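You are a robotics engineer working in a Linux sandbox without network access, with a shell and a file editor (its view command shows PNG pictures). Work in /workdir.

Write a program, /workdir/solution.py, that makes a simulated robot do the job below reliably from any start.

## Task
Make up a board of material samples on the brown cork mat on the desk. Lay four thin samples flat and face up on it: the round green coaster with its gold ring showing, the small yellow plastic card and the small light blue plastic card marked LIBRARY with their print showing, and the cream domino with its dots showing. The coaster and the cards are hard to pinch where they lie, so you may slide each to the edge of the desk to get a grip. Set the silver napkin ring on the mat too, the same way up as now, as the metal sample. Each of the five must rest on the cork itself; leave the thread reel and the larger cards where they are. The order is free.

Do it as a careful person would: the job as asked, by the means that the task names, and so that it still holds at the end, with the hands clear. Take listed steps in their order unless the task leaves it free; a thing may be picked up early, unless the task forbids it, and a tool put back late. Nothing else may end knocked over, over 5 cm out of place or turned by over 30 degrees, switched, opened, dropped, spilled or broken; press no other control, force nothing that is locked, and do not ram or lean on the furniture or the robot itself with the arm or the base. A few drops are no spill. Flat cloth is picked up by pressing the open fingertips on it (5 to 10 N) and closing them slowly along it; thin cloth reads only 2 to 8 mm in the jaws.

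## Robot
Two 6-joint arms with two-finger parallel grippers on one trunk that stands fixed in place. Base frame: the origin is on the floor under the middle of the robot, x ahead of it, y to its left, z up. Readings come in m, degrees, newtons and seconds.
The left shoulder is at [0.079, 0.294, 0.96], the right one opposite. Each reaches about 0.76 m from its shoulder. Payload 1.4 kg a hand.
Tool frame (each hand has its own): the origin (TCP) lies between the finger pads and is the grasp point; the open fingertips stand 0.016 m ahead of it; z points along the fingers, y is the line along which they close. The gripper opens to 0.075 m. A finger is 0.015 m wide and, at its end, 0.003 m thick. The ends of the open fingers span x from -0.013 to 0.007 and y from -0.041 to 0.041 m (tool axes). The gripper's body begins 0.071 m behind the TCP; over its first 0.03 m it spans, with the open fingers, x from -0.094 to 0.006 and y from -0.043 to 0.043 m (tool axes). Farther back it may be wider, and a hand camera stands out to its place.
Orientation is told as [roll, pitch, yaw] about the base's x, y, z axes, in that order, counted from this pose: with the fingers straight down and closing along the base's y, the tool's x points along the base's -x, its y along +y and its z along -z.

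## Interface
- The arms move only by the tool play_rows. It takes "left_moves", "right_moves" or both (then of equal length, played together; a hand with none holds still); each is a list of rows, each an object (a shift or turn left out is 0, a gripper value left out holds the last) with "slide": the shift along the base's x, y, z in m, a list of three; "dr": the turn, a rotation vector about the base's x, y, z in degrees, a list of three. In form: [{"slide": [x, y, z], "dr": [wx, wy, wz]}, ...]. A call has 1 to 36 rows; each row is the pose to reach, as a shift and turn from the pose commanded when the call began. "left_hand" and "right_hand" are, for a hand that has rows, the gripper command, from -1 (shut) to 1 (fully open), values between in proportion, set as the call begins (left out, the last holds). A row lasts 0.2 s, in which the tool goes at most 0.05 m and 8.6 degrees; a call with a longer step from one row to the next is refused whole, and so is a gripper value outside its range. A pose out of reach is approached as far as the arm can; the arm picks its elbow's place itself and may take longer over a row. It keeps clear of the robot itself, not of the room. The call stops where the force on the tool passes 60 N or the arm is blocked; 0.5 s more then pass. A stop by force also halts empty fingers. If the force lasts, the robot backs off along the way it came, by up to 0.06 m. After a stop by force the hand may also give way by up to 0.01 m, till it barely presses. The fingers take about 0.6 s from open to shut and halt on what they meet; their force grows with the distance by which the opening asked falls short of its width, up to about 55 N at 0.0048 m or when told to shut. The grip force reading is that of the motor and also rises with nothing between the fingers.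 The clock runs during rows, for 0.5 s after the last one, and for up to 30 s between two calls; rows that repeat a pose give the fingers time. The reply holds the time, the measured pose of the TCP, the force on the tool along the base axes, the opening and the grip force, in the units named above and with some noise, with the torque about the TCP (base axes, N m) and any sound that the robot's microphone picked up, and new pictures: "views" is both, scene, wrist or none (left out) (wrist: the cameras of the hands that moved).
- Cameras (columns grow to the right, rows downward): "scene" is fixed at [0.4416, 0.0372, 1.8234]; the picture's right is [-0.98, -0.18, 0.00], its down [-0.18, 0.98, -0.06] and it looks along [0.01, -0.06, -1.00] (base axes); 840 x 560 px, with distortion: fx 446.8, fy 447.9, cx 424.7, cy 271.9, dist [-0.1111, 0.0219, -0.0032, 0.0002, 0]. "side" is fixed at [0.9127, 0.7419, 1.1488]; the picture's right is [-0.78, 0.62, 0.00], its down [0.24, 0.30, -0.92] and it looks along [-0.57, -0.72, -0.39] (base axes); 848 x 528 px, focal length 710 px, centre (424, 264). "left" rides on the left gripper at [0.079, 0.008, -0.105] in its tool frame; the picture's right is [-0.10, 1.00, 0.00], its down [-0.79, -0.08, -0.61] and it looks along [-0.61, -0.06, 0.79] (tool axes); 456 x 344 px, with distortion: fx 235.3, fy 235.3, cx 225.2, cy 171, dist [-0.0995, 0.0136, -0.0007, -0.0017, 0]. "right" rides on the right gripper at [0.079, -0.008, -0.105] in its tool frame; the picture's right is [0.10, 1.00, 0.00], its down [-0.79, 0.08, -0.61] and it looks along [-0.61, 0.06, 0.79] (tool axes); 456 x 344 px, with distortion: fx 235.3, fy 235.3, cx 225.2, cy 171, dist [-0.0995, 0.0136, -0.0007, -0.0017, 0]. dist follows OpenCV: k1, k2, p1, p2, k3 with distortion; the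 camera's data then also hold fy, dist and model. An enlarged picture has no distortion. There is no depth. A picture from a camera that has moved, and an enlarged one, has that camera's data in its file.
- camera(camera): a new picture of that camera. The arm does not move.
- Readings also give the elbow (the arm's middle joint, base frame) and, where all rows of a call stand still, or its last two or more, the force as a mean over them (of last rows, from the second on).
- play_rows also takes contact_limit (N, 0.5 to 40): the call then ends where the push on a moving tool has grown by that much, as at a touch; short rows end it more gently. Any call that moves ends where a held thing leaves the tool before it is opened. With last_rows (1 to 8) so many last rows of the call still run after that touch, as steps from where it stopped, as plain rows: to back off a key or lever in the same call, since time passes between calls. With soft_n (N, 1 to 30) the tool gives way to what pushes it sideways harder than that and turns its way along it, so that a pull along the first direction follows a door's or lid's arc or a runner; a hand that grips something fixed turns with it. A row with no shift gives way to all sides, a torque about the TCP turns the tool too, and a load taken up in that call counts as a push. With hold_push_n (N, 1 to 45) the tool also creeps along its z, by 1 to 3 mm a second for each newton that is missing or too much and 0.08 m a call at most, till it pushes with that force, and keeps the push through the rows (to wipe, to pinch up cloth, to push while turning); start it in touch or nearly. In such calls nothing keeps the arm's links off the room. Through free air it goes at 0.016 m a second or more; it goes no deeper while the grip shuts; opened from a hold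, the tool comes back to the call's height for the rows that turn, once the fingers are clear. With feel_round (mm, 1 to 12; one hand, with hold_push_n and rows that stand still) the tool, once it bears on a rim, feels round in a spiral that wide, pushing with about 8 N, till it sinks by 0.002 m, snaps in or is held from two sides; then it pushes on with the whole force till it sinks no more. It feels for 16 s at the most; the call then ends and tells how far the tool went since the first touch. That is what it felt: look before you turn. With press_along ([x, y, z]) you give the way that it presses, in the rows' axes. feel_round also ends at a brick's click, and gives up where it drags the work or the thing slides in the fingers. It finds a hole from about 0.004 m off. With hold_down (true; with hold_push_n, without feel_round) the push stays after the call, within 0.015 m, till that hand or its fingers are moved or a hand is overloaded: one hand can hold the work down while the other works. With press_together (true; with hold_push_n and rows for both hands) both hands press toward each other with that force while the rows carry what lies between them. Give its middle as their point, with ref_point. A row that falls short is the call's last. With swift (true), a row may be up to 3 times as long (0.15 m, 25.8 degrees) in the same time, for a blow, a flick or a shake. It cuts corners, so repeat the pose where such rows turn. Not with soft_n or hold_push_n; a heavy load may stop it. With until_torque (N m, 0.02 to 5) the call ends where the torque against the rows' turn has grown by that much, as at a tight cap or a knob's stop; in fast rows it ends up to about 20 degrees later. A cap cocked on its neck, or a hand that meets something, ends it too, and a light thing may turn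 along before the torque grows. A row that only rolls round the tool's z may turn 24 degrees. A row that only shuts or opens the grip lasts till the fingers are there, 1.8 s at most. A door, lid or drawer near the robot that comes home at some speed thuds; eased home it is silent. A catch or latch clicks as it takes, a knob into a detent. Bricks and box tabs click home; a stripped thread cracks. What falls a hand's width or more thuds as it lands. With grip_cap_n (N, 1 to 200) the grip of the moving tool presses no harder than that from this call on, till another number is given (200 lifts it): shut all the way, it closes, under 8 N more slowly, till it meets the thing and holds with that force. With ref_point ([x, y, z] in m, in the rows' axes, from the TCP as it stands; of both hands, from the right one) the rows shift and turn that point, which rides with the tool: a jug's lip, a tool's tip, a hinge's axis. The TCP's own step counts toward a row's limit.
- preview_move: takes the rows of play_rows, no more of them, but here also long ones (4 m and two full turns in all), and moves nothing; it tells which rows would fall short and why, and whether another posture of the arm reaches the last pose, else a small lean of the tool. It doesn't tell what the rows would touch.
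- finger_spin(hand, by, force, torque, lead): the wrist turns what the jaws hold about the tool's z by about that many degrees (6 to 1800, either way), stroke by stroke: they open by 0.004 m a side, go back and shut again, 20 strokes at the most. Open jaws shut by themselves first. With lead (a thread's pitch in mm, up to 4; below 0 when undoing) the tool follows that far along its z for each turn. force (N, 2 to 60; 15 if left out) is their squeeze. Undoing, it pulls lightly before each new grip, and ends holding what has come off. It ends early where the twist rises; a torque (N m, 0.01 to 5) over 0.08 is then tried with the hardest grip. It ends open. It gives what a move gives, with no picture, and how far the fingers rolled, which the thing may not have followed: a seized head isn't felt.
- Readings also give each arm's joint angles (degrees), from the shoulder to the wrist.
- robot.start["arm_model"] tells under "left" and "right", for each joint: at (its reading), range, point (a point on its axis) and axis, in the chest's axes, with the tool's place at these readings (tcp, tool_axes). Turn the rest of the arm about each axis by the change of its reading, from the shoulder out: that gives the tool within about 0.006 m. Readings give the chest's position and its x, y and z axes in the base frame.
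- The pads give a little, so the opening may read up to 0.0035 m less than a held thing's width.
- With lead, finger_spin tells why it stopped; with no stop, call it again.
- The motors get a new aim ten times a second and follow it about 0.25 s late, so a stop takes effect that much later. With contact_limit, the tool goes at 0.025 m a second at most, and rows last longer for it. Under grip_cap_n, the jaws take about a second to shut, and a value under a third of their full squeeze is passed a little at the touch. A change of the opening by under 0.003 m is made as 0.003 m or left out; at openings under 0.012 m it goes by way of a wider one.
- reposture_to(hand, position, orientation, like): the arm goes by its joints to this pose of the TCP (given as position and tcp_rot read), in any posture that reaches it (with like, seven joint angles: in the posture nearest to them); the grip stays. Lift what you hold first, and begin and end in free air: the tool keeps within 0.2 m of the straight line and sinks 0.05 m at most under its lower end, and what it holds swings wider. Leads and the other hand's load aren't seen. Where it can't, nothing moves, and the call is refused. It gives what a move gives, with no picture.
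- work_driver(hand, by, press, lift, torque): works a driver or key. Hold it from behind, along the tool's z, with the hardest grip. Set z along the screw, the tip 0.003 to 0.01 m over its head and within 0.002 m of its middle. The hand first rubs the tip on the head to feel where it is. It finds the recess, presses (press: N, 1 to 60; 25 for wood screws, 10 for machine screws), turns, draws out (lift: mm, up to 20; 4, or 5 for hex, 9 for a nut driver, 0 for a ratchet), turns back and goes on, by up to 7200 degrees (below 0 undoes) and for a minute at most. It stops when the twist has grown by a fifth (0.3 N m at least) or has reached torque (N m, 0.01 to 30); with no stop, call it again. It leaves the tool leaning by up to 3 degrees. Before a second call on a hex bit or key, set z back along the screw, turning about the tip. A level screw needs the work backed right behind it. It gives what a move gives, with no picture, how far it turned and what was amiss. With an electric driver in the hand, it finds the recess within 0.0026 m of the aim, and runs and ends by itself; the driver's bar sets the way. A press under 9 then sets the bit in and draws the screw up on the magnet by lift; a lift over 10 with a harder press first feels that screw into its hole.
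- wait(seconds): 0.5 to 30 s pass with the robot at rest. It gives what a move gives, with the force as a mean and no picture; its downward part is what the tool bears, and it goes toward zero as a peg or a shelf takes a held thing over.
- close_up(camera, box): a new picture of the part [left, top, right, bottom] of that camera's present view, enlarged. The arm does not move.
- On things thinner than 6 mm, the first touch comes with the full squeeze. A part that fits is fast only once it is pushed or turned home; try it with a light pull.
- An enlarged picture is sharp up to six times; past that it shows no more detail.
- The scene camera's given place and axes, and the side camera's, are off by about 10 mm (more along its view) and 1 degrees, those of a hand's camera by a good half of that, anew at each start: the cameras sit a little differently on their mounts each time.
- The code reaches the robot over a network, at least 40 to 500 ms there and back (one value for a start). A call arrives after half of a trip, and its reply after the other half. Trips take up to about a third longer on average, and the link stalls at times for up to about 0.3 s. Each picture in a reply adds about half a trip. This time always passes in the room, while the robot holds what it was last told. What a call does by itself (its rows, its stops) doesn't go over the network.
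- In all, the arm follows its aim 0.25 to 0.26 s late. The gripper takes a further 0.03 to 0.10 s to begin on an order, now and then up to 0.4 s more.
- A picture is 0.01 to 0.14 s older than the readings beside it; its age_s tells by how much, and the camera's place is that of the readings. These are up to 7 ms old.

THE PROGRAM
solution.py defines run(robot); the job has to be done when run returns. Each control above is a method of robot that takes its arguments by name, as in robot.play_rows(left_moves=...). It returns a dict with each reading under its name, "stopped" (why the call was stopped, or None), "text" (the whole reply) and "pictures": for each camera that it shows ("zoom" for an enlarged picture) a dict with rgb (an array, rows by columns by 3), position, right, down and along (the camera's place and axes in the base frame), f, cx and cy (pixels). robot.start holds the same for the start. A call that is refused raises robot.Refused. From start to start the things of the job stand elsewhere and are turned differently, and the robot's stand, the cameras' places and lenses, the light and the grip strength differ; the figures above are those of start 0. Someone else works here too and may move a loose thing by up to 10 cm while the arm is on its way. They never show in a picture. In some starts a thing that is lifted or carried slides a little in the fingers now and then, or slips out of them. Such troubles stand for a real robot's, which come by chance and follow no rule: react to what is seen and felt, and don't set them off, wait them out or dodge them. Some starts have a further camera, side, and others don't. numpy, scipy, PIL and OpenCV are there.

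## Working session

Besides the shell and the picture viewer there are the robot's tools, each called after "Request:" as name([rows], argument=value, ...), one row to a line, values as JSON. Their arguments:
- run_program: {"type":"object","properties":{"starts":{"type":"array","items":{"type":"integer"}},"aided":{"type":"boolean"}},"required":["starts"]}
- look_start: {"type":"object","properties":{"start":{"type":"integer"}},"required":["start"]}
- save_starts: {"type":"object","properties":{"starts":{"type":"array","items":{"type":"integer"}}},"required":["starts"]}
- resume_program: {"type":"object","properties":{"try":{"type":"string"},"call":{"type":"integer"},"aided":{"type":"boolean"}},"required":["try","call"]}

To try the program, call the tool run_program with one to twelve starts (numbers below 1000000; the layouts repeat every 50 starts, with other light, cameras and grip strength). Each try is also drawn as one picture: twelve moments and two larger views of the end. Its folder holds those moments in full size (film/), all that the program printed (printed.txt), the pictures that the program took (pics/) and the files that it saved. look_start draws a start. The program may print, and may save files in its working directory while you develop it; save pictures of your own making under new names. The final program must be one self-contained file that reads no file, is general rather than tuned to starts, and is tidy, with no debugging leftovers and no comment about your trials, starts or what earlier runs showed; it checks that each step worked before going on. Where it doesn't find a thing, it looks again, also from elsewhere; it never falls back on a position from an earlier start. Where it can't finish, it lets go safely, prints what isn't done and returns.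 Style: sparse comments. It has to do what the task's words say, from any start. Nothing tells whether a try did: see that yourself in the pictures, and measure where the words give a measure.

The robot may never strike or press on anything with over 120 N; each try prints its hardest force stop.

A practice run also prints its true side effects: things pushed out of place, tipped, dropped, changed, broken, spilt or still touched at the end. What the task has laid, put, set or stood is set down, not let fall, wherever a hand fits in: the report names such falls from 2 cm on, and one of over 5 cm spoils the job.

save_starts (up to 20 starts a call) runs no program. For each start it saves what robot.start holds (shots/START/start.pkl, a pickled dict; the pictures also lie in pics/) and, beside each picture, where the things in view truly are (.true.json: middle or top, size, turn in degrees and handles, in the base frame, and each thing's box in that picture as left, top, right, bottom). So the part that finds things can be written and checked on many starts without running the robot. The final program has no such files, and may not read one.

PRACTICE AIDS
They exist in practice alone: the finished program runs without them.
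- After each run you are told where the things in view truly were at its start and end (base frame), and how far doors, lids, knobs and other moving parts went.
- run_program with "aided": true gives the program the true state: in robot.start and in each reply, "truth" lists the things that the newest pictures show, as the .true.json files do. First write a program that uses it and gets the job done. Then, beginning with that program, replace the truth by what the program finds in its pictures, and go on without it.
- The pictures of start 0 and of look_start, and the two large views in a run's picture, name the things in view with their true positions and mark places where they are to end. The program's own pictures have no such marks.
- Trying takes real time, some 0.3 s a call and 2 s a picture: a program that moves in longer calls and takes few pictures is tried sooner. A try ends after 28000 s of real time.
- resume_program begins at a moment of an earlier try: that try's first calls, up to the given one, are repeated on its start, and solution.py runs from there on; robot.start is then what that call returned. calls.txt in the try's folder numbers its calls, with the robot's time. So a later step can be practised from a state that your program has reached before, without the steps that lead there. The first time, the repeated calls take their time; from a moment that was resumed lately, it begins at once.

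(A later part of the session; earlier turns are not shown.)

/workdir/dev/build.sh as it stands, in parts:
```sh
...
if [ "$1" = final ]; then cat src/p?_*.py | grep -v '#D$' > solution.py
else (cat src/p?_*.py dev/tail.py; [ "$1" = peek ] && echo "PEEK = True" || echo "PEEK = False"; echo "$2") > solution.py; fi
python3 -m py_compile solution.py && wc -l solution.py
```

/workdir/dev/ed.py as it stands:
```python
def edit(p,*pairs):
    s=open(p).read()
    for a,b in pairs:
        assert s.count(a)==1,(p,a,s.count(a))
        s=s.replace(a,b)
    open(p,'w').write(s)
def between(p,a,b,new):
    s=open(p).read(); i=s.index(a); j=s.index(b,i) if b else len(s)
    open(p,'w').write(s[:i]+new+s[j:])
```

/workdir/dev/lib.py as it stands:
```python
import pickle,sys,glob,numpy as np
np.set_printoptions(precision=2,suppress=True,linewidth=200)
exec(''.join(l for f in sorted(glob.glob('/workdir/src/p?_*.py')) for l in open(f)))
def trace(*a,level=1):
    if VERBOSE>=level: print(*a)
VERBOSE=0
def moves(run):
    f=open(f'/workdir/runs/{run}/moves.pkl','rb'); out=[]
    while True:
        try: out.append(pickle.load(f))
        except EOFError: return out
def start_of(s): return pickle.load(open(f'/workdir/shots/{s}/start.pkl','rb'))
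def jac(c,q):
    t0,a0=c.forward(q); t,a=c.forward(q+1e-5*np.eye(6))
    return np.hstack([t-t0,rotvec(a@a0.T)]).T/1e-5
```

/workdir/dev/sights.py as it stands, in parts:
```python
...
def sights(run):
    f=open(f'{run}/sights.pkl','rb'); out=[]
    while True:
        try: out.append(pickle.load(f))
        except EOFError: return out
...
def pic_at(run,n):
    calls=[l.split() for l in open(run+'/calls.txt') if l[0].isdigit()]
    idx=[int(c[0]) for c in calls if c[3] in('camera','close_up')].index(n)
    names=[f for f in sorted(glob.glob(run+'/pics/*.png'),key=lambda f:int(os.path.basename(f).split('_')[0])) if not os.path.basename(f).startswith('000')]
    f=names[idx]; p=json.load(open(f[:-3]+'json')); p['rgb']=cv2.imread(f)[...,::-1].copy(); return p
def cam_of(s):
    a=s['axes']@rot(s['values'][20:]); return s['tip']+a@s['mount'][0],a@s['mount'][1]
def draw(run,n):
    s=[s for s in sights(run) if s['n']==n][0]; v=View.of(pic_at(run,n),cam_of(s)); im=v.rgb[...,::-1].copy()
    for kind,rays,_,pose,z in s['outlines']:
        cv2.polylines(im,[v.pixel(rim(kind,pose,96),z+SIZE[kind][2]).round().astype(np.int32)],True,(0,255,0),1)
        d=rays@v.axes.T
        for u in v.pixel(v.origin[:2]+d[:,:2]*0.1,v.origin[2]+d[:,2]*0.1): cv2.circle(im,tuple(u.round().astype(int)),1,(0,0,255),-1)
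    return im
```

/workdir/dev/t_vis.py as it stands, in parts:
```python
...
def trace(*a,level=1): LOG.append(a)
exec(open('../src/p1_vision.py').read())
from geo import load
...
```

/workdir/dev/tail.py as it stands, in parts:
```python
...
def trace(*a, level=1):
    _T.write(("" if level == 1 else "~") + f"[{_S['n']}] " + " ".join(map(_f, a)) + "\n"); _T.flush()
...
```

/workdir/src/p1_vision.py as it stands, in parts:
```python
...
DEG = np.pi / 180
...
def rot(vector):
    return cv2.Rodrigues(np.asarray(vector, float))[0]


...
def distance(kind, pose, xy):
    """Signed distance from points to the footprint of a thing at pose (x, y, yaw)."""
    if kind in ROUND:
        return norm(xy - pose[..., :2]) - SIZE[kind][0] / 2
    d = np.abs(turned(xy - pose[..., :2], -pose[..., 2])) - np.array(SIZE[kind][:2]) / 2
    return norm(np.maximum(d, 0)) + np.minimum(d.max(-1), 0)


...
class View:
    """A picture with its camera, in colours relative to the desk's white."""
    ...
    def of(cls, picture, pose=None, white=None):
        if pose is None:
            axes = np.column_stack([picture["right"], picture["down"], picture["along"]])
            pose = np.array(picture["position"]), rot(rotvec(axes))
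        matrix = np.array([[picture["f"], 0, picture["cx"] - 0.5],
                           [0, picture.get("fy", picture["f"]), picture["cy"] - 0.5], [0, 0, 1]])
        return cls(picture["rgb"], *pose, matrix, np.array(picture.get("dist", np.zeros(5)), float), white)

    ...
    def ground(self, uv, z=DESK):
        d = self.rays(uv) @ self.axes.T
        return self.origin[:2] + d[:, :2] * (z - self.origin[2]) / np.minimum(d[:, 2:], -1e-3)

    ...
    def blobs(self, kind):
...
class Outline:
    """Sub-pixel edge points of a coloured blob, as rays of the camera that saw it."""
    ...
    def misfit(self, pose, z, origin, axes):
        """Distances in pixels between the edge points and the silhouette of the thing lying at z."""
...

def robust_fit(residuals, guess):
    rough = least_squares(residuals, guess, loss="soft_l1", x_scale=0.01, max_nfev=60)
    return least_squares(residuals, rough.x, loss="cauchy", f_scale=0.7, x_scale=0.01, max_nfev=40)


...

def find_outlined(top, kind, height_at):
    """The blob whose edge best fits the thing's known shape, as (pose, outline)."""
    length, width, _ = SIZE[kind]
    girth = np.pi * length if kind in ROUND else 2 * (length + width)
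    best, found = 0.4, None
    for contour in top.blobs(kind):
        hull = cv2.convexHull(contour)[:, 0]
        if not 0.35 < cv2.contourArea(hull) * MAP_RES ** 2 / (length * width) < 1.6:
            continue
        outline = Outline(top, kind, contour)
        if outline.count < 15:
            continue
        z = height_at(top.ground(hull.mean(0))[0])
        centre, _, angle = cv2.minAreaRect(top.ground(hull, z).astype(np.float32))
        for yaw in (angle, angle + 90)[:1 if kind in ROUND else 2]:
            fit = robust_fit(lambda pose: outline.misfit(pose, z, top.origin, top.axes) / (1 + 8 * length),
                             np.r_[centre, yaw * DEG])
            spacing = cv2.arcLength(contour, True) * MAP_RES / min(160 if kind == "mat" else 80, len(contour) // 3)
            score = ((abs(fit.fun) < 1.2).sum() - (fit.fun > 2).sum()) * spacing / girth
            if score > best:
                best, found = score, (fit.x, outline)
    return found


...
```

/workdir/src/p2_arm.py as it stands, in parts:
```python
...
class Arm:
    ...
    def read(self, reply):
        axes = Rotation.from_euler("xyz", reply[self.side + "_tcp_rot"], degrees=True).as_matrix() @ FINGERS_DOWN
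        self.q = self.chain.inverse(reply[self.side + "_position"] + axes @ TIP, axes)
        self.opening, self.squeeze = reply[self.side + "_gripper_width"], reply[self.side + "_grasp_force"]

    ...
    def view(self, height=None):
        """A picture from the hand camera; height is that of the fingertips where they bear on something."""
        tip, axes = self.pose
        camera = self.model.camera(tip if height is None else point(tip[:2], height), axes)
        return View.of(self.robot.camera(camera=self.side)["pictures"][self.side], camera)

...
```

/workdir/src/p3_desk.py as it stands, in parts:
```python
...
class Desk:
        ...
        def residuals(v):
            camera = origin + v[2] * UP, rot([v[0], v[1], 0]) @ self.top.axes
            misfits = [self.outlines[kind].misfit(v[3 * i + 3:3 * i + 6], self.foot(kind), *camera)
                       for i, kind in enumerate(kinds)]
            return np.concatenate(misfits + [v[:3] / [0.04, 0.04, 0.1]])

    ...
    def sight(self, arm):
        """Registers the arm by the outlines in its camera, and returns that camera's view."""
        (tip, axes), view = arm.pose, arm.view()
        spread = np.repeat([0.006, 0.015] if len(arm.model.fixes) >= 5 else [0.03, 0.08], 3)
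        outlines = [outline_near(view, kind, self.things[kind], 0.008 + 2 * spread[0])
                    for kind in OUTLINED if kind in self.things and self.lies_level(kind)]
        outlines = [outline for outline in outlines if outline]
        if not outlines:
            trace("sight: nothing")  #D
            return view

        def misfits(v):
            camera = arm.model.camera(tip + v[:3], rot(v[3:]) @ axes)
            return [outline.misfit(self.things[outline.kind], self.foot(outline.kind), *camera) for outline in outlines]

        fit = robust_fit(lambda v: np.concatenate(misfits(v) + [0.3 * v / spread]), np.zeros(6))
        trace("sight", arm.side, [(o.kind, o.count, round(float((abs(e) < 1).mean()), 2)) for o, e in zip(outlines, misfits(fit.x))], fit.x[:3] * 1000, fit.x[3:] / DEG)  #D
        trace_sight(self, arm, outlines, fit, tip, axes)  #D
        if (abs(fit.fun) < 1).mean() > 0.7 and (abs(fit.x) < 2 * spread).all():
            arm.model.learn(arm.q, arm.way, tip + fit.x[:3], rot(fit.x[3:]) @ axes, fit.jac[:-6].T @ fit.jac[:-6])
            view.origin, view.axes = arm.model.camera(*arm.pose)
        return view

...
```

View /workdir/view/a.png

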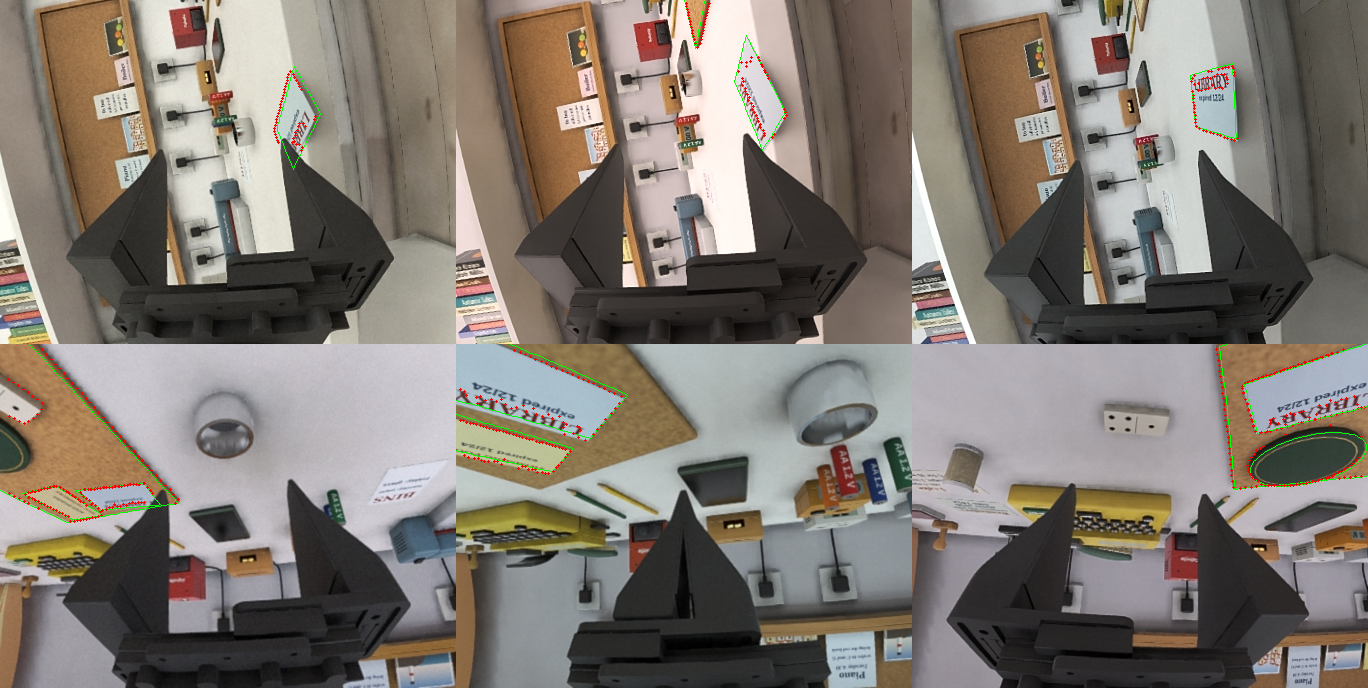

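```bash
cd /workdir && cat > /tmp/e.py <<'E'
exec(open('dev/ed.py').read())
between('src/p1_vision.py','def robust_fit','def find_outlined','''def robust_fit(residuals, guess, spread=np.inf):
    """Least squares that discount outliers, held near the guess by its spread."""
    def loss(power, z):
        base = 1 + z
        rho = np.array([(base ** power - 1) / power, base ** (power - 1), (power - 1) * base ** (power - 2)])
        rho[:, -len(guess):] = np.broadcast_arrays(z[-len(guess):], 1, 0)
        return rho

    x = guess
    for power, scale in ((0.5, 1.0), (0.01, 0.7)):
        fit = least_squares(lambda v: np.r_[residuals(v), (v - guess) / spread], x,
                            loss=partial(loss, power), f_scale=scale, x_scale=0.01, max_nfev=50)
        x = fit.x
    fit.fun, fit.jac = fit.fun[:-len(guess)], fit.jac[:-len(guess)]
    return fit


# ---------------------------------------------------------------- finding things

def outline_near(view, kind, pose, reach):
    """The outline round all patches of a thing's colour that lie within reach of its footprint."""
    patches = [c for c in view.blobs(kind) if np.percentile(distance(kind, pose, view.ground(c[::4])), 60) < reach]
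    if not patches:
        return None
    mask = cv2.fillConvexPoly(np.zeros(view.grey.shape, np.uint8), cv2.convexHull(np.vstack(patches)), 1)
    outline = Outline(view, kind, cv2.findContours(mask, cv2.RETR_EXTERNAL, cv2.CHAIN_APPROX_NONE)[0][0][:, 0])
    return outline if outline.count >= 15 else None


def follow_outlined(view, kind, guess, z):
    """The pose of a thing that lies near a guess, or None."""
    outline = outline_near(view, kind, guess, 0.025)
    if outline is None:
        return None
    fit = robust_fit(lambda v: outline.misfit(guess + v[:3], z + v[3], view.origin, view.axes) / 1.5,
                     np.zeros(4), [0.02, 0.02, 0.5, 0.004])
    trace("follow", kind, outline.count, (abs(fit.fun) < 1.2).mean(), fit.x * [1000, 1000, 1 / DEG, 1000])  #D
    return guess + fit.x[:3] if (abs(fit.fun) < 1.2).mean() > 0.65 and abs(fit.x[3]) < 0.02 else None


''')
edit('src/p3_desk.py',
('robust_fit(lambda v: np.concatenate(misfits(v) + [0.3 * v / spread]), np.zeros(6))','robust_fit(lambda v: np.concatenate(misfits(v)), np.zeros(6), spread)'),
('fit.jac[:-6].T @ fit.jac[:-6]','fit.jac.T @ fit.jac'))
edit('dev/tail.py',('fit.jac[:-6].T @ fit.jac[:-6]','fit.jac.T @ fit.jac, things=dict(desk.things)'))
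E
python3 /tmp/e.py; cat > dev/resight.py <<'E'
exec(open('dev/sights.py').read()); np.set_printoptions(precision=0)
out={}
for r in sorted(glob.glob('runs/01[03]_*')):
    out[r]=[]
    for s in sights(r):
        if r.endswith('010_start12') and s['n']>380 or r.endswith('010_start11') and s['n']>410: continue
        v=View.of(pic_at(r,s['n']),cam_of(s)); k=sum(x['side']==s['side'] for x in out[r])
        spread=np.repeat([0.006,0.015] if k>=5 else [0.03,0.08],3)
        O=[(outline_near(v,o[0],o[3],0.008+2*spread[0]),o[3],o[4]) for o in s['outlines']]; O=[o for o in O if o[0]]
        if not O: print(r,s['n'],'lost'); continue
        def mis(x):
            a=rot(x[3:])@s['axes']@rot(s['values'][20:]); cam=s['tip']+x[:3]+a@s['mount'][0],a@s['mount'][1]
            return np.concatenate([o.misfit(p,z,*cam) for o,p,z in O])
        f=robust_fit(mis,np.zeros(6),spread); good=(abs(f.fun)<1).mean()
        s.update(x=f.x,fun=f.fun,info=f.jac.T@f.jac,outlines=[(o.kind,o.rays,o.pixel_angle,p,z) for o,p,z in O]); out[r].append(s)
        if good<0.7 or k>=8 and abs(s['x'][:3]).max()>0.005: print(r[5:],s['n'],s['side'][0],'H' if s['held'] else '',[(o[0][0],len(o[1])) for o in s['outlines']],round(good,2),s['x'][:3]*1000,s['x'][3:]/DEG,s['q']/DEG)
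pickle.dump(out,open('dev/sights.pkl','wb'))
E
python3 dev/resight.py
```

```text
010_start10 215 l  [('m', 56), ('b', 34)] 0.99 [-6. -1. -1.] [1. 1. 0.] [-47. -49. 125. -26.  77.  39.]
runs/010_start16 243 lost
runs/010_start16 250 lost
013_start11 164 r  [('y', 65)] 1.0 [-8.  4. -4.] [0. 0. 0.] [-86. -45. 126. -38.  73.  45.]
013_start11 171 r  [('y', 69)] 1.0 [-6.  4. -1.] [-0.  0.  0.] [-85. -45. 127. -40.  72.  46.]
```

```bash
cd /workdir && wc -l src/*.py && cat dev/build.sh && cat src/p1_vision.py
```

```text
  448 src/p1_vision.py
  307 src/p2_arm.py
  207 src/p3_desk.py
  340 src/p4_plan.py
  342 src/p5_job.py
 1644 total
#!/bin/bash
# build.sh dev|peek|final
cd /workdir
if [ "$1" = final ]; then cat src/p?_*.py | grep -v '#D$' > solution.py
else (cat src/p?_*.py dev/tail.py; [ "$1" = peek ] && echo "PEEK = True" || echo "PEEK = False"; echo "$2") > solution.py; fi
python3 -m py_compile solution.py && wc -l solution.py
"""Lays the coaster, both small cards, the domino and the napkin ring on the cork mat.

Everything is planned in a map frame: the scene camera's view of the desk, levelled and scaled
on things of known size. Each arm is registered to that map through its hand camera.
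"""
import itertools
from collections import Counter
from contextlib import suppress
from dataclasses import dataclass
from functools import partial

import cv2
import numpy as np
from scipy.optimize import least_squares
from scipy.spatial.transform import Rotation

DEG = np.pi / 180
UP = np.array([0.0, 0.0, 1.0])
DESK = 0.735  # the desk top in the map frame; its height for each arm is found by sight
SIZE = {
    "mat": (0.2595, 0.1895, 0.007),
    "coaster": (0.0958, 0.0958, 0.006),
    "yellow card": (0.085, 0.054, 0.001),
    "blue card": (0.085, 0.054, 0.001),
    "domino": (0.048, 0.024, 0.008),
    "ring": (0.045, 0.045, 0.028),
    "reel": (0.030, 0.030, 0.045),
}
ROUND = ("coaster", "ring", "reel")
FLAT = ("coaster", "yellow card", "blue card")
OUTLINED = ("mat",) + FLAT
SAMPLES = FLAT + ("domino", "ring")
PIPS = np.array([[-0.012, 0], [0.006, 0.006], [0.006, -0.006], [0.018, 0.006], [0.018, -0.006]])
MAP_X, MAP_Y, MAP_RES = (0.26, 0.90), (-0.72, 0.72), 0.001


class Setback(Exception):
    """A step didn't work; the desk has to be looked at afresh."""


class Slipped(Setback):
    """The robot felt a thing leave its fingers."""


# ---------------------------------------------------------------- geometry

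def rot(vector):
    return cv2.Rodrigues(np.asarray(vector, float))[0]


def rotvec(matrix):
    return Rotation.from_matrix(matrix).as_rotvec()


def heading(angle):
    return np.stack([np.cos(angle), np.sin(angle)], -1)


def turned(xy, angle):
    c, s = np.cos(angle), np.sin(angle)
    return np.stack([c * xy[..., 0] - s * xy[..., 1], s * xy[..., 0] + c * xy[..., 1]], -1)


def norm(v):
    return np.linalg.norm(v, axis=-1)


def distance(kind, pose, xy):
    """Signed distance from points to the footprint of a thing at pose (x, y, yaw)."""
    if kind in ROUND:
        return norm(xy - pose[..., :2]) - SIZE[kind][0] / 2
    d = np.abs(turned(xy - pose[..., :2], -pose[..., 2])) - np.array(SIZE[kind][:2]) / 2
    return norm(np.maximum(d, 0)) + np.minimum(d.max(-1), 0)


def rim(kind, pose=np.zeros(3), count=24):
    points = heading(np.arange(count) * 2 * np.pi / count)
    if kind not in ROUND:
        points = points / np.abs(points).max(1, keepdims=True)
    return pose[..., :2] + turned(points * np.array(SIZE[kind][:2]) / 2, pose[..., 2])


def gaps(kind, poses, other, pose):
    """The gap between a thing at each of many poses and another thing; below zero where they overlap."""
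    if kind in ROUND:
        return distance(other, pose, poses[..., :2]) - SIZE[kind][0] / 2
    if other in ROUND:
        return distance(kind, poses, pose[:2]) - SIZE[other][0] / 2
    c, s = abs(np.cos(poses[..., 2:] - pose[2])), abs(np.sin(poses[..., 2:] - pose[2]))
    a, b = np.array(SIZE[kind][:2]) / 2, np.array(SIZE[other][:2]) / 2
    apart = poses[..., :2] - pose[:2]
    return np.maximum((abs(turned(apart, -poses[..., 2])) - a - c * b - s * b[::-1]).max(-1),
                      (abs(turned(apart, -pose[2])) - b - c * a - s * a[::-1]).max(-1))


def extent(kind, poses, angle):
    """How far a thing reaches from its middle in the direction of angle."""
    if kind in ROUND:
        return SIZE[kind][0] / 2 + 0 * (poses[..., 2] - angle)
    return abs(heading(angle - poses[..., 2])) @ SIZE[kind][:2] / 2


def border(kind, poses, mat):
    """How much cork shows round a thing at its narrowest; below zero where it sticks out."""
    reach = np.stack([extent(kind, poses, mat[2] + turn) for turn in (0, np.pi / 2)], -1)
    return (np.array(SIZE["mat"][:2]) / 2 - abs(turned(poses[..., :2] - mat[:2], -mat[2])) - reach).min(-1)


def moved_by(kind, pose, other):
    return abs(distance(kind, pose, rim(kind, other))).max()


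# ---------------------------------------------------------------- pictures

def sample(image, uv):
    uv = np.asarray(uv, np.float32)
    return cv2.remap(image, uv[..., 0], uv[..., 1], cv2.INTER_LINEAR)


def blur(image, sigma):
    return cv2.GaussianBlur(image.astype(np.float32), (0, 0), sigma)


def morph(mask, operation, size):
    kernel = cv2.getStructuringElement(cv2.MORPH_ELLIPSE, (size, size))
    return cv2.morphologyEx(mask.astype(np.uint8), operation, kernel)


def tones(colour):
    """Log lightness, red over green and green over blue of colours relative to the desk's."""
    log = np.log(colour + 0.02)
    return log.mean(-1), log[..., 0] - log[..., 1], log[..., 1] - log[..., 2]


def has_colour(kind, light, red, yellow):
    if kind == "mat":
        return (red > 0.13) & (yellow > 0.2) & (light > -1.3) & (abs(red - 0.79 * yellow) < 0.51 * yellow)
    if kind == "coaster":
        return (red < -0.07) & (yellow > -0.02) & (light < -0.45) & (yellow - red > 0.14)
    if kind == "yellow card":
        return (abs(yellow - 0.28) < 0.17) & (abs(red - 0.035) < 0.075) & (light > -0.55) & (red < 0.45 * yellow)
    return (red + yellow < -0.045) & (red < -0.02) & (light > -0.45)


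class View:
    """A picture with its camera, in colours relative to the desk's white."""

    def __init__(self, rgb, origin, axes, matrix, dist=np.zeros(5), white=None):
        self.rgb, self.origin, self.axes, self.matrix, self.dist = rgb, origin, axes, matrix, dist
        self.white = self.desk_white() if white is None else white
        self.colour = (blur(rgb, 0.7) / self.white).astype(np.float32)
        self.grey, self.tones = self.colour.mean(2), tones(self.colour)

    @classmethod
    def of(cls, picture, pose=None, white=None):
        if pose is None:
            axes = np.column_stack([picture["right"], picture["down"], picture["along"]])
            pose = np.array(picture["position"]), rot(rotvec(axes))
        matrix = np.array([[picture["f"], 0, picture["cx"] - 0.5],
                           [0, picture.get("fy", picture["f"]), picture["cy"] - 0.5], [0, 0, 1]])
        return cls(picture["rgb"], *pose, matrix, np.array(picture.get("dist", np.zeros(5)), float), white)

    def desk_white(self):
        height, width = self.rgb.shape[:2]
        uv = np.mgrid[2:width:5, 2:height:5].reshape(2, -1).T
        xy = self.ground(uv)
        on_desk = (abs(xy[:, 0] - 0.62) < 0.15) & (abs(xy[:, 1]) < 0.6)
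        if on_desk.sum() > 50:
            uv = uv[on_desk]
        colours = self.rgb[uv[:, 1], uv[:, 0]].astype(float)
        level = colours.min(1)
        return np.maximum(np.median(colours[level >= 0.85 * np.percentile(level, 95)], 0), 1)

    def rays(self, uv):
        uv = np.asarray(uv, float).reshape(-1, 1, 2)
        xy = cv2.undistortPointsIter(uv, self.matrix, self.dist, None, None, (3, 20, 1e-9))[:, 0]
        return np.column_stack([xy, np.ones(len(xy))])

    def ground(self, uv, z=DESK):
        d = self.rays(uv) @ self.axes.T
        return self.origin[:2] + d[:, :2] * (z - self.origin[2]) / np.minimum(d[:, 2:], -1e-3)

    def pixel(self, xy, z=DESK):
        d = (xy - self.origin[:2]) @ self.axes[:2] + np.multiply.outer(z - self.origin[2], self.axes[2])
        depth = np.maximum(d[..., 2], 1e-3)
        x, y = d[..., 0] / depth, d[..., 1] / depth
        k1, k2, p1, p2, k3 = self.dist
        r = x * x + y * y
        gain = 1 + r * (k1 + r * (k2 + r * k3))
        bent = np.stack([x * gain + 2 * p1 * x * y + p2 * (r + 2 * x * x),
                         y * gain + 2 * p2 * x * y + p1 * (r + 2 * y * y)], -1)
        return bent * np.diag(self.matrix)[:2] + self.matrix[:2, 2]

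    def shows(self, uv, border=2):
        return ((uv > border) & (uv < np.array(self.rgb.shape[1::-1]) - 1 - border)).all(-1)

    def blobs(self, kind):
        mask = morph(has_colour(kind, *self.tones), cv2.MORPH_OPEN, 3)
        if kind == "coaster":
            dark = (self.tones[0] < -0.45) & (self.tones[1] < 0.08)
            mask |= morph(morph(mask, cv2.MORPH_OPEN, 9), cv2.MORPH_DILATE, 19) & dark
        mask = morph(mask, cv2.MORPH_CLOSE, 7)
        contours = cv2.findContours(mask, cv2.RETR_EXTERNAL, cv2.CHAIN_APPROX_NONE)[0]
        return [c[:, 0] for c in contours if cv2.contourArea(c) > 250]


class Outline:
    """Sub-pixel edge points of a coloured blob, as rays of the camera that saw it."""

    def __init__(self, view, kind, contour):
        count = len(contour)
        at = np.linspace(0, count, min(160 if kind == "mat" else 80, count // 3), endpoint=False).astype(int)
        along = (contour[(at + 5) % count] - contour[at - 5]).astype(float)
        along /= norm(along)[:, None] + 1e-9
        out = turned(along, np.pi / 2)
        uv = contour[at, None] + out[:, None] * np.arange(-5, 5.1, 0.5)[:, None]
        profile = sample(view.colour, uv)
        inner, outer = profile[:, :3].mean(1), profile[:, -3:].mean(1)
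        if kind == "coaster":
            green = has_colour(kind, *tones(profile))
            inner[:] = np.median(profile[green], 0) if green.any() else 0
        step = outer - inner
        axis = step - (0.5 if kind == "coaster" else 0.95) * step.mean(1, keepdims=True)
        share = ((profile - inner[:, None]) * axis[:, None]).sum(2) / ((step * axis).sum(1)[:, None] + 1e-9)
        shift = 5.25 - 0.5 * np.clip(2 * share - 0.5, 0, 1).sum(1)
        lit = profile[:, -6:].max(2).min(1) > 0.48
        good = (has_colour(kind, *tones(inner)) & ~has_colour(kind, *tones(outer))
                & lit & (abs(shift) < 3.5) & view.shows(uv).all(1) & (norm(along) > 0.5))
        self.kind, self.count = kind, int(good.sum())
        if self.count:
            points = (contour[at] + out * shift[:, None])[good]
            self.rays, here = view.rays(points), view.ground(points)
            a, b = view.ground(points + out[good]) - here, view.ground(points + along[good]) - here
            size = abs(a[:, 0] * b[:, 1] - a[:, 1] * b[:, 0]) / (norm(b) + 1e-9) + 1e-6
            self.pixel_angle = size / (view.origin[2] - DESK)

    def misfit(self, pose, z, origin, axes):
        """Distances in pixels between the edge points and the silhouette of the thing lying at z."""
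        d = self.rays @ axes.T
        slope = d[:, :2] / np.minimum(d[:, 2:], -1e-3)
        bevel = 0.001 if self.kind == "mat" else 0
        low, high = (distance(self.kind, pose, origin[:2] + slope * (level - origin[2]))
                     for level in (z + bevel, z + SIZE[self.kind][2] - bevel))
        return np.minimum(low, high) / self.pixel_angle / (origin[2] - DESK)


def robust_fit(residuals, guess, spread=np.inf):
    """Least squares that discount outliers, held near the guess by its spread."""
    def loss(power, z):
        base = 1 + z
        rho = np.array([(base ** power - 1) / power, base ** (power - 1), (power - 1) * base ** (power - 2)])
        rho[:, -len(guess):] = np.broadcast_arrays(z[-len(guess):], 1, 0)
        return rho

    x = guess
    for power, scale in ((0.5, 1.0), (0.01, 0.7)):
        fit = least_squares(lambda v: np.r_[residuals(v), (v - guess) / spread], x,
                            loss=partial(loss, power), f_scale=scale, x_scale=0.01, max_nfev=50)
        x = fit.x
    fit.fun, fit.jac = fit.fun[:-len(guess)], fit.jac[:-len(guess)]
    return fit


# ---------------------------------------------------------------- finding things

def outline_near(view, kind, pose, reach):
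    """The outline round all patches of a thing's colour that lie within reach of its footprint."""
    patches = [c for c in view.blobs(kind) if np.percentile(distance(kind, pose, view.ground(c[::4])), 60) < reach]
    if not patches:
        return None
    mask = cv2.fillConvexPoly(np.zeros(view.grey.shape, np.uint8), cv2.convexHull(np.vstack(patches)), 1)
    outline = Outline(view, kind, cv2.findContours(mask, cv2.RETR_EXTERNAL, cv2.CHAIN_APPROX_NONE)[0][0][:, 0])
    return outline if outline.count >= 15 else None


def follow_outlined(view, kind, guess, z):
    """The pose of a thing that lies near a guess, or None."""
    outline = outline_near(view, kind, guess, 0.025)
    if outline is None:
        return None
    fit = robust_fit(lambda v: outline.misfit(guess + v[:3], z + v[3], view.origin, view.axes) / 1.5,
                     np.zeros(4), [0.02, 0.02, 0.5, 0.004])
    trace("follow", kind, outline.count, (abs(fit.fun) < 1.2).mean(), fit.x * [1000, 1000, 1 / DEG, 1000])  #D
    return guess + fit.x[:3] if (abs(fit.fun) < 1.2).mean() > 0.65 and abs(fit.x[3]) < 0.02 else None


def find_outlined(top, kind, height_at):
    """The blob whose edge best fits the thing's known shape, as (pose, outline)."""
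    length, width, _ = SIZE[kind]
    girth = np.pi * length if kind in ROUND else 2 * (length + width)
    best, found = 0.4, None
    for contour in top.blobs(kind):
        hull = cv2.convexHull(contour)[:, 0]
        if not 0.35 < cv2.contourArea(hull) * MAP_RES ** 2 / (length * width) < 1.6:
            continue
        outline = Outline(top, kind, contour)
        if outline.count < 15:
            continue
        z = height_at(top.ground(hull.mean(0))[0])
        centre, _, angle = cv2.minAreaRect(top.ground(hull, z).astype(np.float32))
        for yaw in (angle, angle + 90)[:1 if kind in ROUND else 2]:
            fit = robust_fit(lambda pose: outline.misfit(pose, z, top.origin, top.axes) / (1 + 8 * length),
                             np.r_[centre, yaw * DEG])
            spacing = cv2.arcLength(contour, True) * MAP_RES / min(160 if kind == "mat" else 80, len(contour) // 3)
            score = ((abs(fit.fun) < 1.2).sum() - (fit.fun > 2).sum()) * spacing / girth
            if score > best:
                best, found = score, (fit.x, outline)
    return found


def find_domino(top, height_at):
    spots = blur(top.grey, 3.5) - blur(top.grey, 1.0)
    peaks = (spots == cv2.dilate(spots, np.ones((7, 7)))) & (spots > 0.08)
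    uv = np.argwhere(peaks)[:, ::-1].astype(float)[:30000]
    if len(uv) < len(PIPS):
        return None
    around = sample(top.colour.min(2), uv[:, None] + 4.7 * heading(np.arange(12) * 30 * DEG))
    middle = sample(top.grey, uv[:, None])[:, 0]
    uv = uv[(np.sort(around, 1)[:, 1] > middle + 0.2) & (np.median(around, 1) > 0.65)]
    if len(uv) < len(PIPS):
        return None
    xy = top.ground(uv, DESK + SIZE["domino"][2])
    span = PIPS[3] - PIPS[0]
    best, found = 0.0025, None
    for i, j in np.argwhere(abs(norm(xy[:, None] - xy) - norm(span)) < 0.003):
        yaw = np.arctan2(*(xy[j] - xy[i])[::-1]) - np.arctan2(span[1], span[0])
        chosen = norm((xy[i] + turned(PIPS - PIPS[0], yaw))[:, None] - xy).argmin(1)
        seen = top.ground(uv[chosen], height_at(xy[chosen].mean(0)) + SIZE["domino"][2])
        a, b = PIPS - PIPS.mean(0), seen - seen.mean(0)
        yaw = np.arctan2((a[:, 0] * b[:, 1] - a[:, 1] * b[:, 0]).sum(), (a * b).sum())
        error = norm(turned(a, yaw) - b).max()
        if error < best:
            best, found = error, np.r_[seen.mean(0) - turned(PIPS.mean(0), yaw), yaw]
    return found


def radial_slope(top, image, centres, radius, z):
    """How the image changes outward across a level circle round each centre."""
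    spokes = heading(np.arange(40) * 9 * DEG)
    inner, outer = (sample(image, top.pixel(centres[:, None] + (radius + d) * spokes, z)) for d in (-0.0012, 0.0012))
    return outer - inner


def dips(image, inner, outer, depth, count):
    """Pixels of the deepest blobs that are darker than what surrounds them."""
    contrast = blur(image, outer) - blur(image, inner)
    found = np.argwhere((contrast == cv2.dilate(contrast, np.ones((21, 21)))) & (contrast > depth))
    return found[np.argsort(-contrast[tuple(found.T)])[:count], ::-1]


def grid(centre, reach, step):
    ticks = np.arange(-reach, reach + step / 2, step)
    return centre + np.stack(np.meshgrid(ticks, ticks), -1).reshape(-1, 2)


def fit_ring(view, guess, z):
    """How sharply a rim shows near a guess, whether it is colourless round a dark hollow, and its pose."""
    radius, height = SIZE["ring"][0] / 2, SIZE["ring"][2]
    centres = grid(guess, 0.01, 0.001)
    edges = [np.sqrt(np.minimum(abs(radial_slope(view, view.grey, centres, r, z + height)), 0.15) / 0.15).mean(1)
             for r in (radius - 0.004, radius)]
    score = np.sqrt(edges[0] * edges[1])
    centre = centres[score.argmax()]
    spokes = heading(np.arange(24) * 15 * DEG)[None]
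    wall = sample(view.colour, view.pixel(centre + (radius - 0.002) * spokes, z + height))[0]
    hollow = sample(view.grey, view.pixel(centre + 0.005 * spokes, z + height / 2)).mean()
    tint = np.median(np.ptp(wall, axis=1) / (wall.mean(1) + 0.02))
    trace("ring?", centre, score.max(), tint, hollow, wall.mean(), level=2)  #D
    return score.max(), tint < 0.25 and 0.12 < hollow < wall.mean() - 0.05, np.r_[centre, 0.0]


def find_ring(top, height_at, on_desk):
    best, found = 0.5, None
    for uv in dips(top.grey, 8, 22, 0.04, 80):
        z = height_at(top.ground(uv)[0])
        guess = top.ground(uv, z + SIZE["ring"][2] / 2)[0]
        if on_desk(guess):
            score, silver, pose = fit_ring(top, guess, z)
            if silver and score > best:
                best, found = score, pose
    return found


def find_reel(top, on_desk):
    """A plain white disc that stands out from its own shadow."""
    grey = top.colour.min(2)
    radius, z = SIZE["reel"][0] / 2, DESK + SIZE["reel"][2]
    best, found = 0.55, None
    for uv in dips(grey, 10, 30, 0.015, 120):
        centre = top.ground(uv, z - 0.03)[0]
        if not on_desk(centre):
            continue
        centres = grid(centre, 0.027, 0.0015)
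        slope = np.clip(-radial_slope(top, grey, centres, radius, z) / 0.08, -1, 1)
        score = (np.sign(slope) * np.sqrt(abs(slope))).mean(1)
        centre = centres[score.argmax()]
        face = sample(grey, top.pixel(grid(centre, 0.008, 0.002), z)[None])
        trace("reel?", centre, score.max(), face.min(), level=2)  #D
        if score.max() > best and face.min() > 0.75:
            best, found = score.max(), np.r_[centre, 0.0]
    return found


def find_edge(top):
    """The desk's front edge as (normal pointing onto the desk, offset): the innermost long step to white."""
    pale = blur(1.6 * top.colour[..., 2] - 0.6 * top.colour[..., 0], 0.8)
    ys, xs = np.arange(-0.55, 0.55, 0.004), np.arange(0.32, 0.58, 0.001)

    def steps(x, slope, width):
        xy = np.stack(np.broadcast_arrays(x[:, None] + slope * ys, ys), -1)
        inner, outer = (sample(pale, top.pixel(xy + [d, 0])) for d in (width, -width))
        return inner - outer, inner

    slopes = np.arange(-0.27, 0.27, 0.004)
    scores = []
    for slope in slopes:
        (near, _), (far, inner) = steps(xs, slope, 0.003), steps(xs, slope, 0.007)
        scores.append((np.clip(np.minimum(near, far) / 0.08, 0, 1) * (inner > 0.8)).mean(1))
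    i, j = np.unravel_index(np.argmax(scores), (len(slopes), len(xs)))
    trace("edge score", scores[i][j], level=2)  #D
    if scores[i][j] < 0.25:
        return None
    near = xs[j] + np.arange(-0.006, 0.006, 0.00025)
    step = steps(near, slopes[i], 0.001)[0]
    wide, inner = steps(xs[j:j + 1], slopes[i], 0.007)
    good = (wide[0] > 0.03) & (inner[0] > 0.8)
    x = (near[step.argmax(0)] + slopes[i] * ys)[good]
    offset, slope = robust_fit(lambda v: (v[0] + v[1] * ys[good] - x) / 0.001, [xs[j], slopes[i]]).x
    scale = np.hypot(1, slope)
    return np.array([1, -slope]) / scale, offset / scale


def from_above(views):
    """One camera's pictures merged into one that looks straight down, later ones on top."""
    origin = views[0].origin
    xs, ys = np.arange(MAP_X[1], MAP_X[0], -MAP_RES), np.arange(MAP_Y[1], MAP_Y[0], -MAP_RES)
    xy = np.stack(np.meshgrid(xs, ys, indexing="ij"), -1)
    rgb = np.zeros(xy.shape[:2] + (3,), np.uint8)
    for view in views:
        uv = view.pixel(xy)
        shown = view.shows(uv, 1)
        rgb[shown] = sample(view.rgb, uv)[shown]
    focal = (origin[2] - DESK) / MAP_RES
    matrix = np.array([[focal, 0, (ys[0] - origin[1]) / MAP_RES], [0, focal, (xs[0] - origin[0]) / MAP_RES], [0, 0, 1]])
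    axes = np.array([[0.0, -1, 0], [-1, 0, 0], [0, 0, -1]])
    return View(rgb, origin, axes, matrix, white=views[0].white)
```

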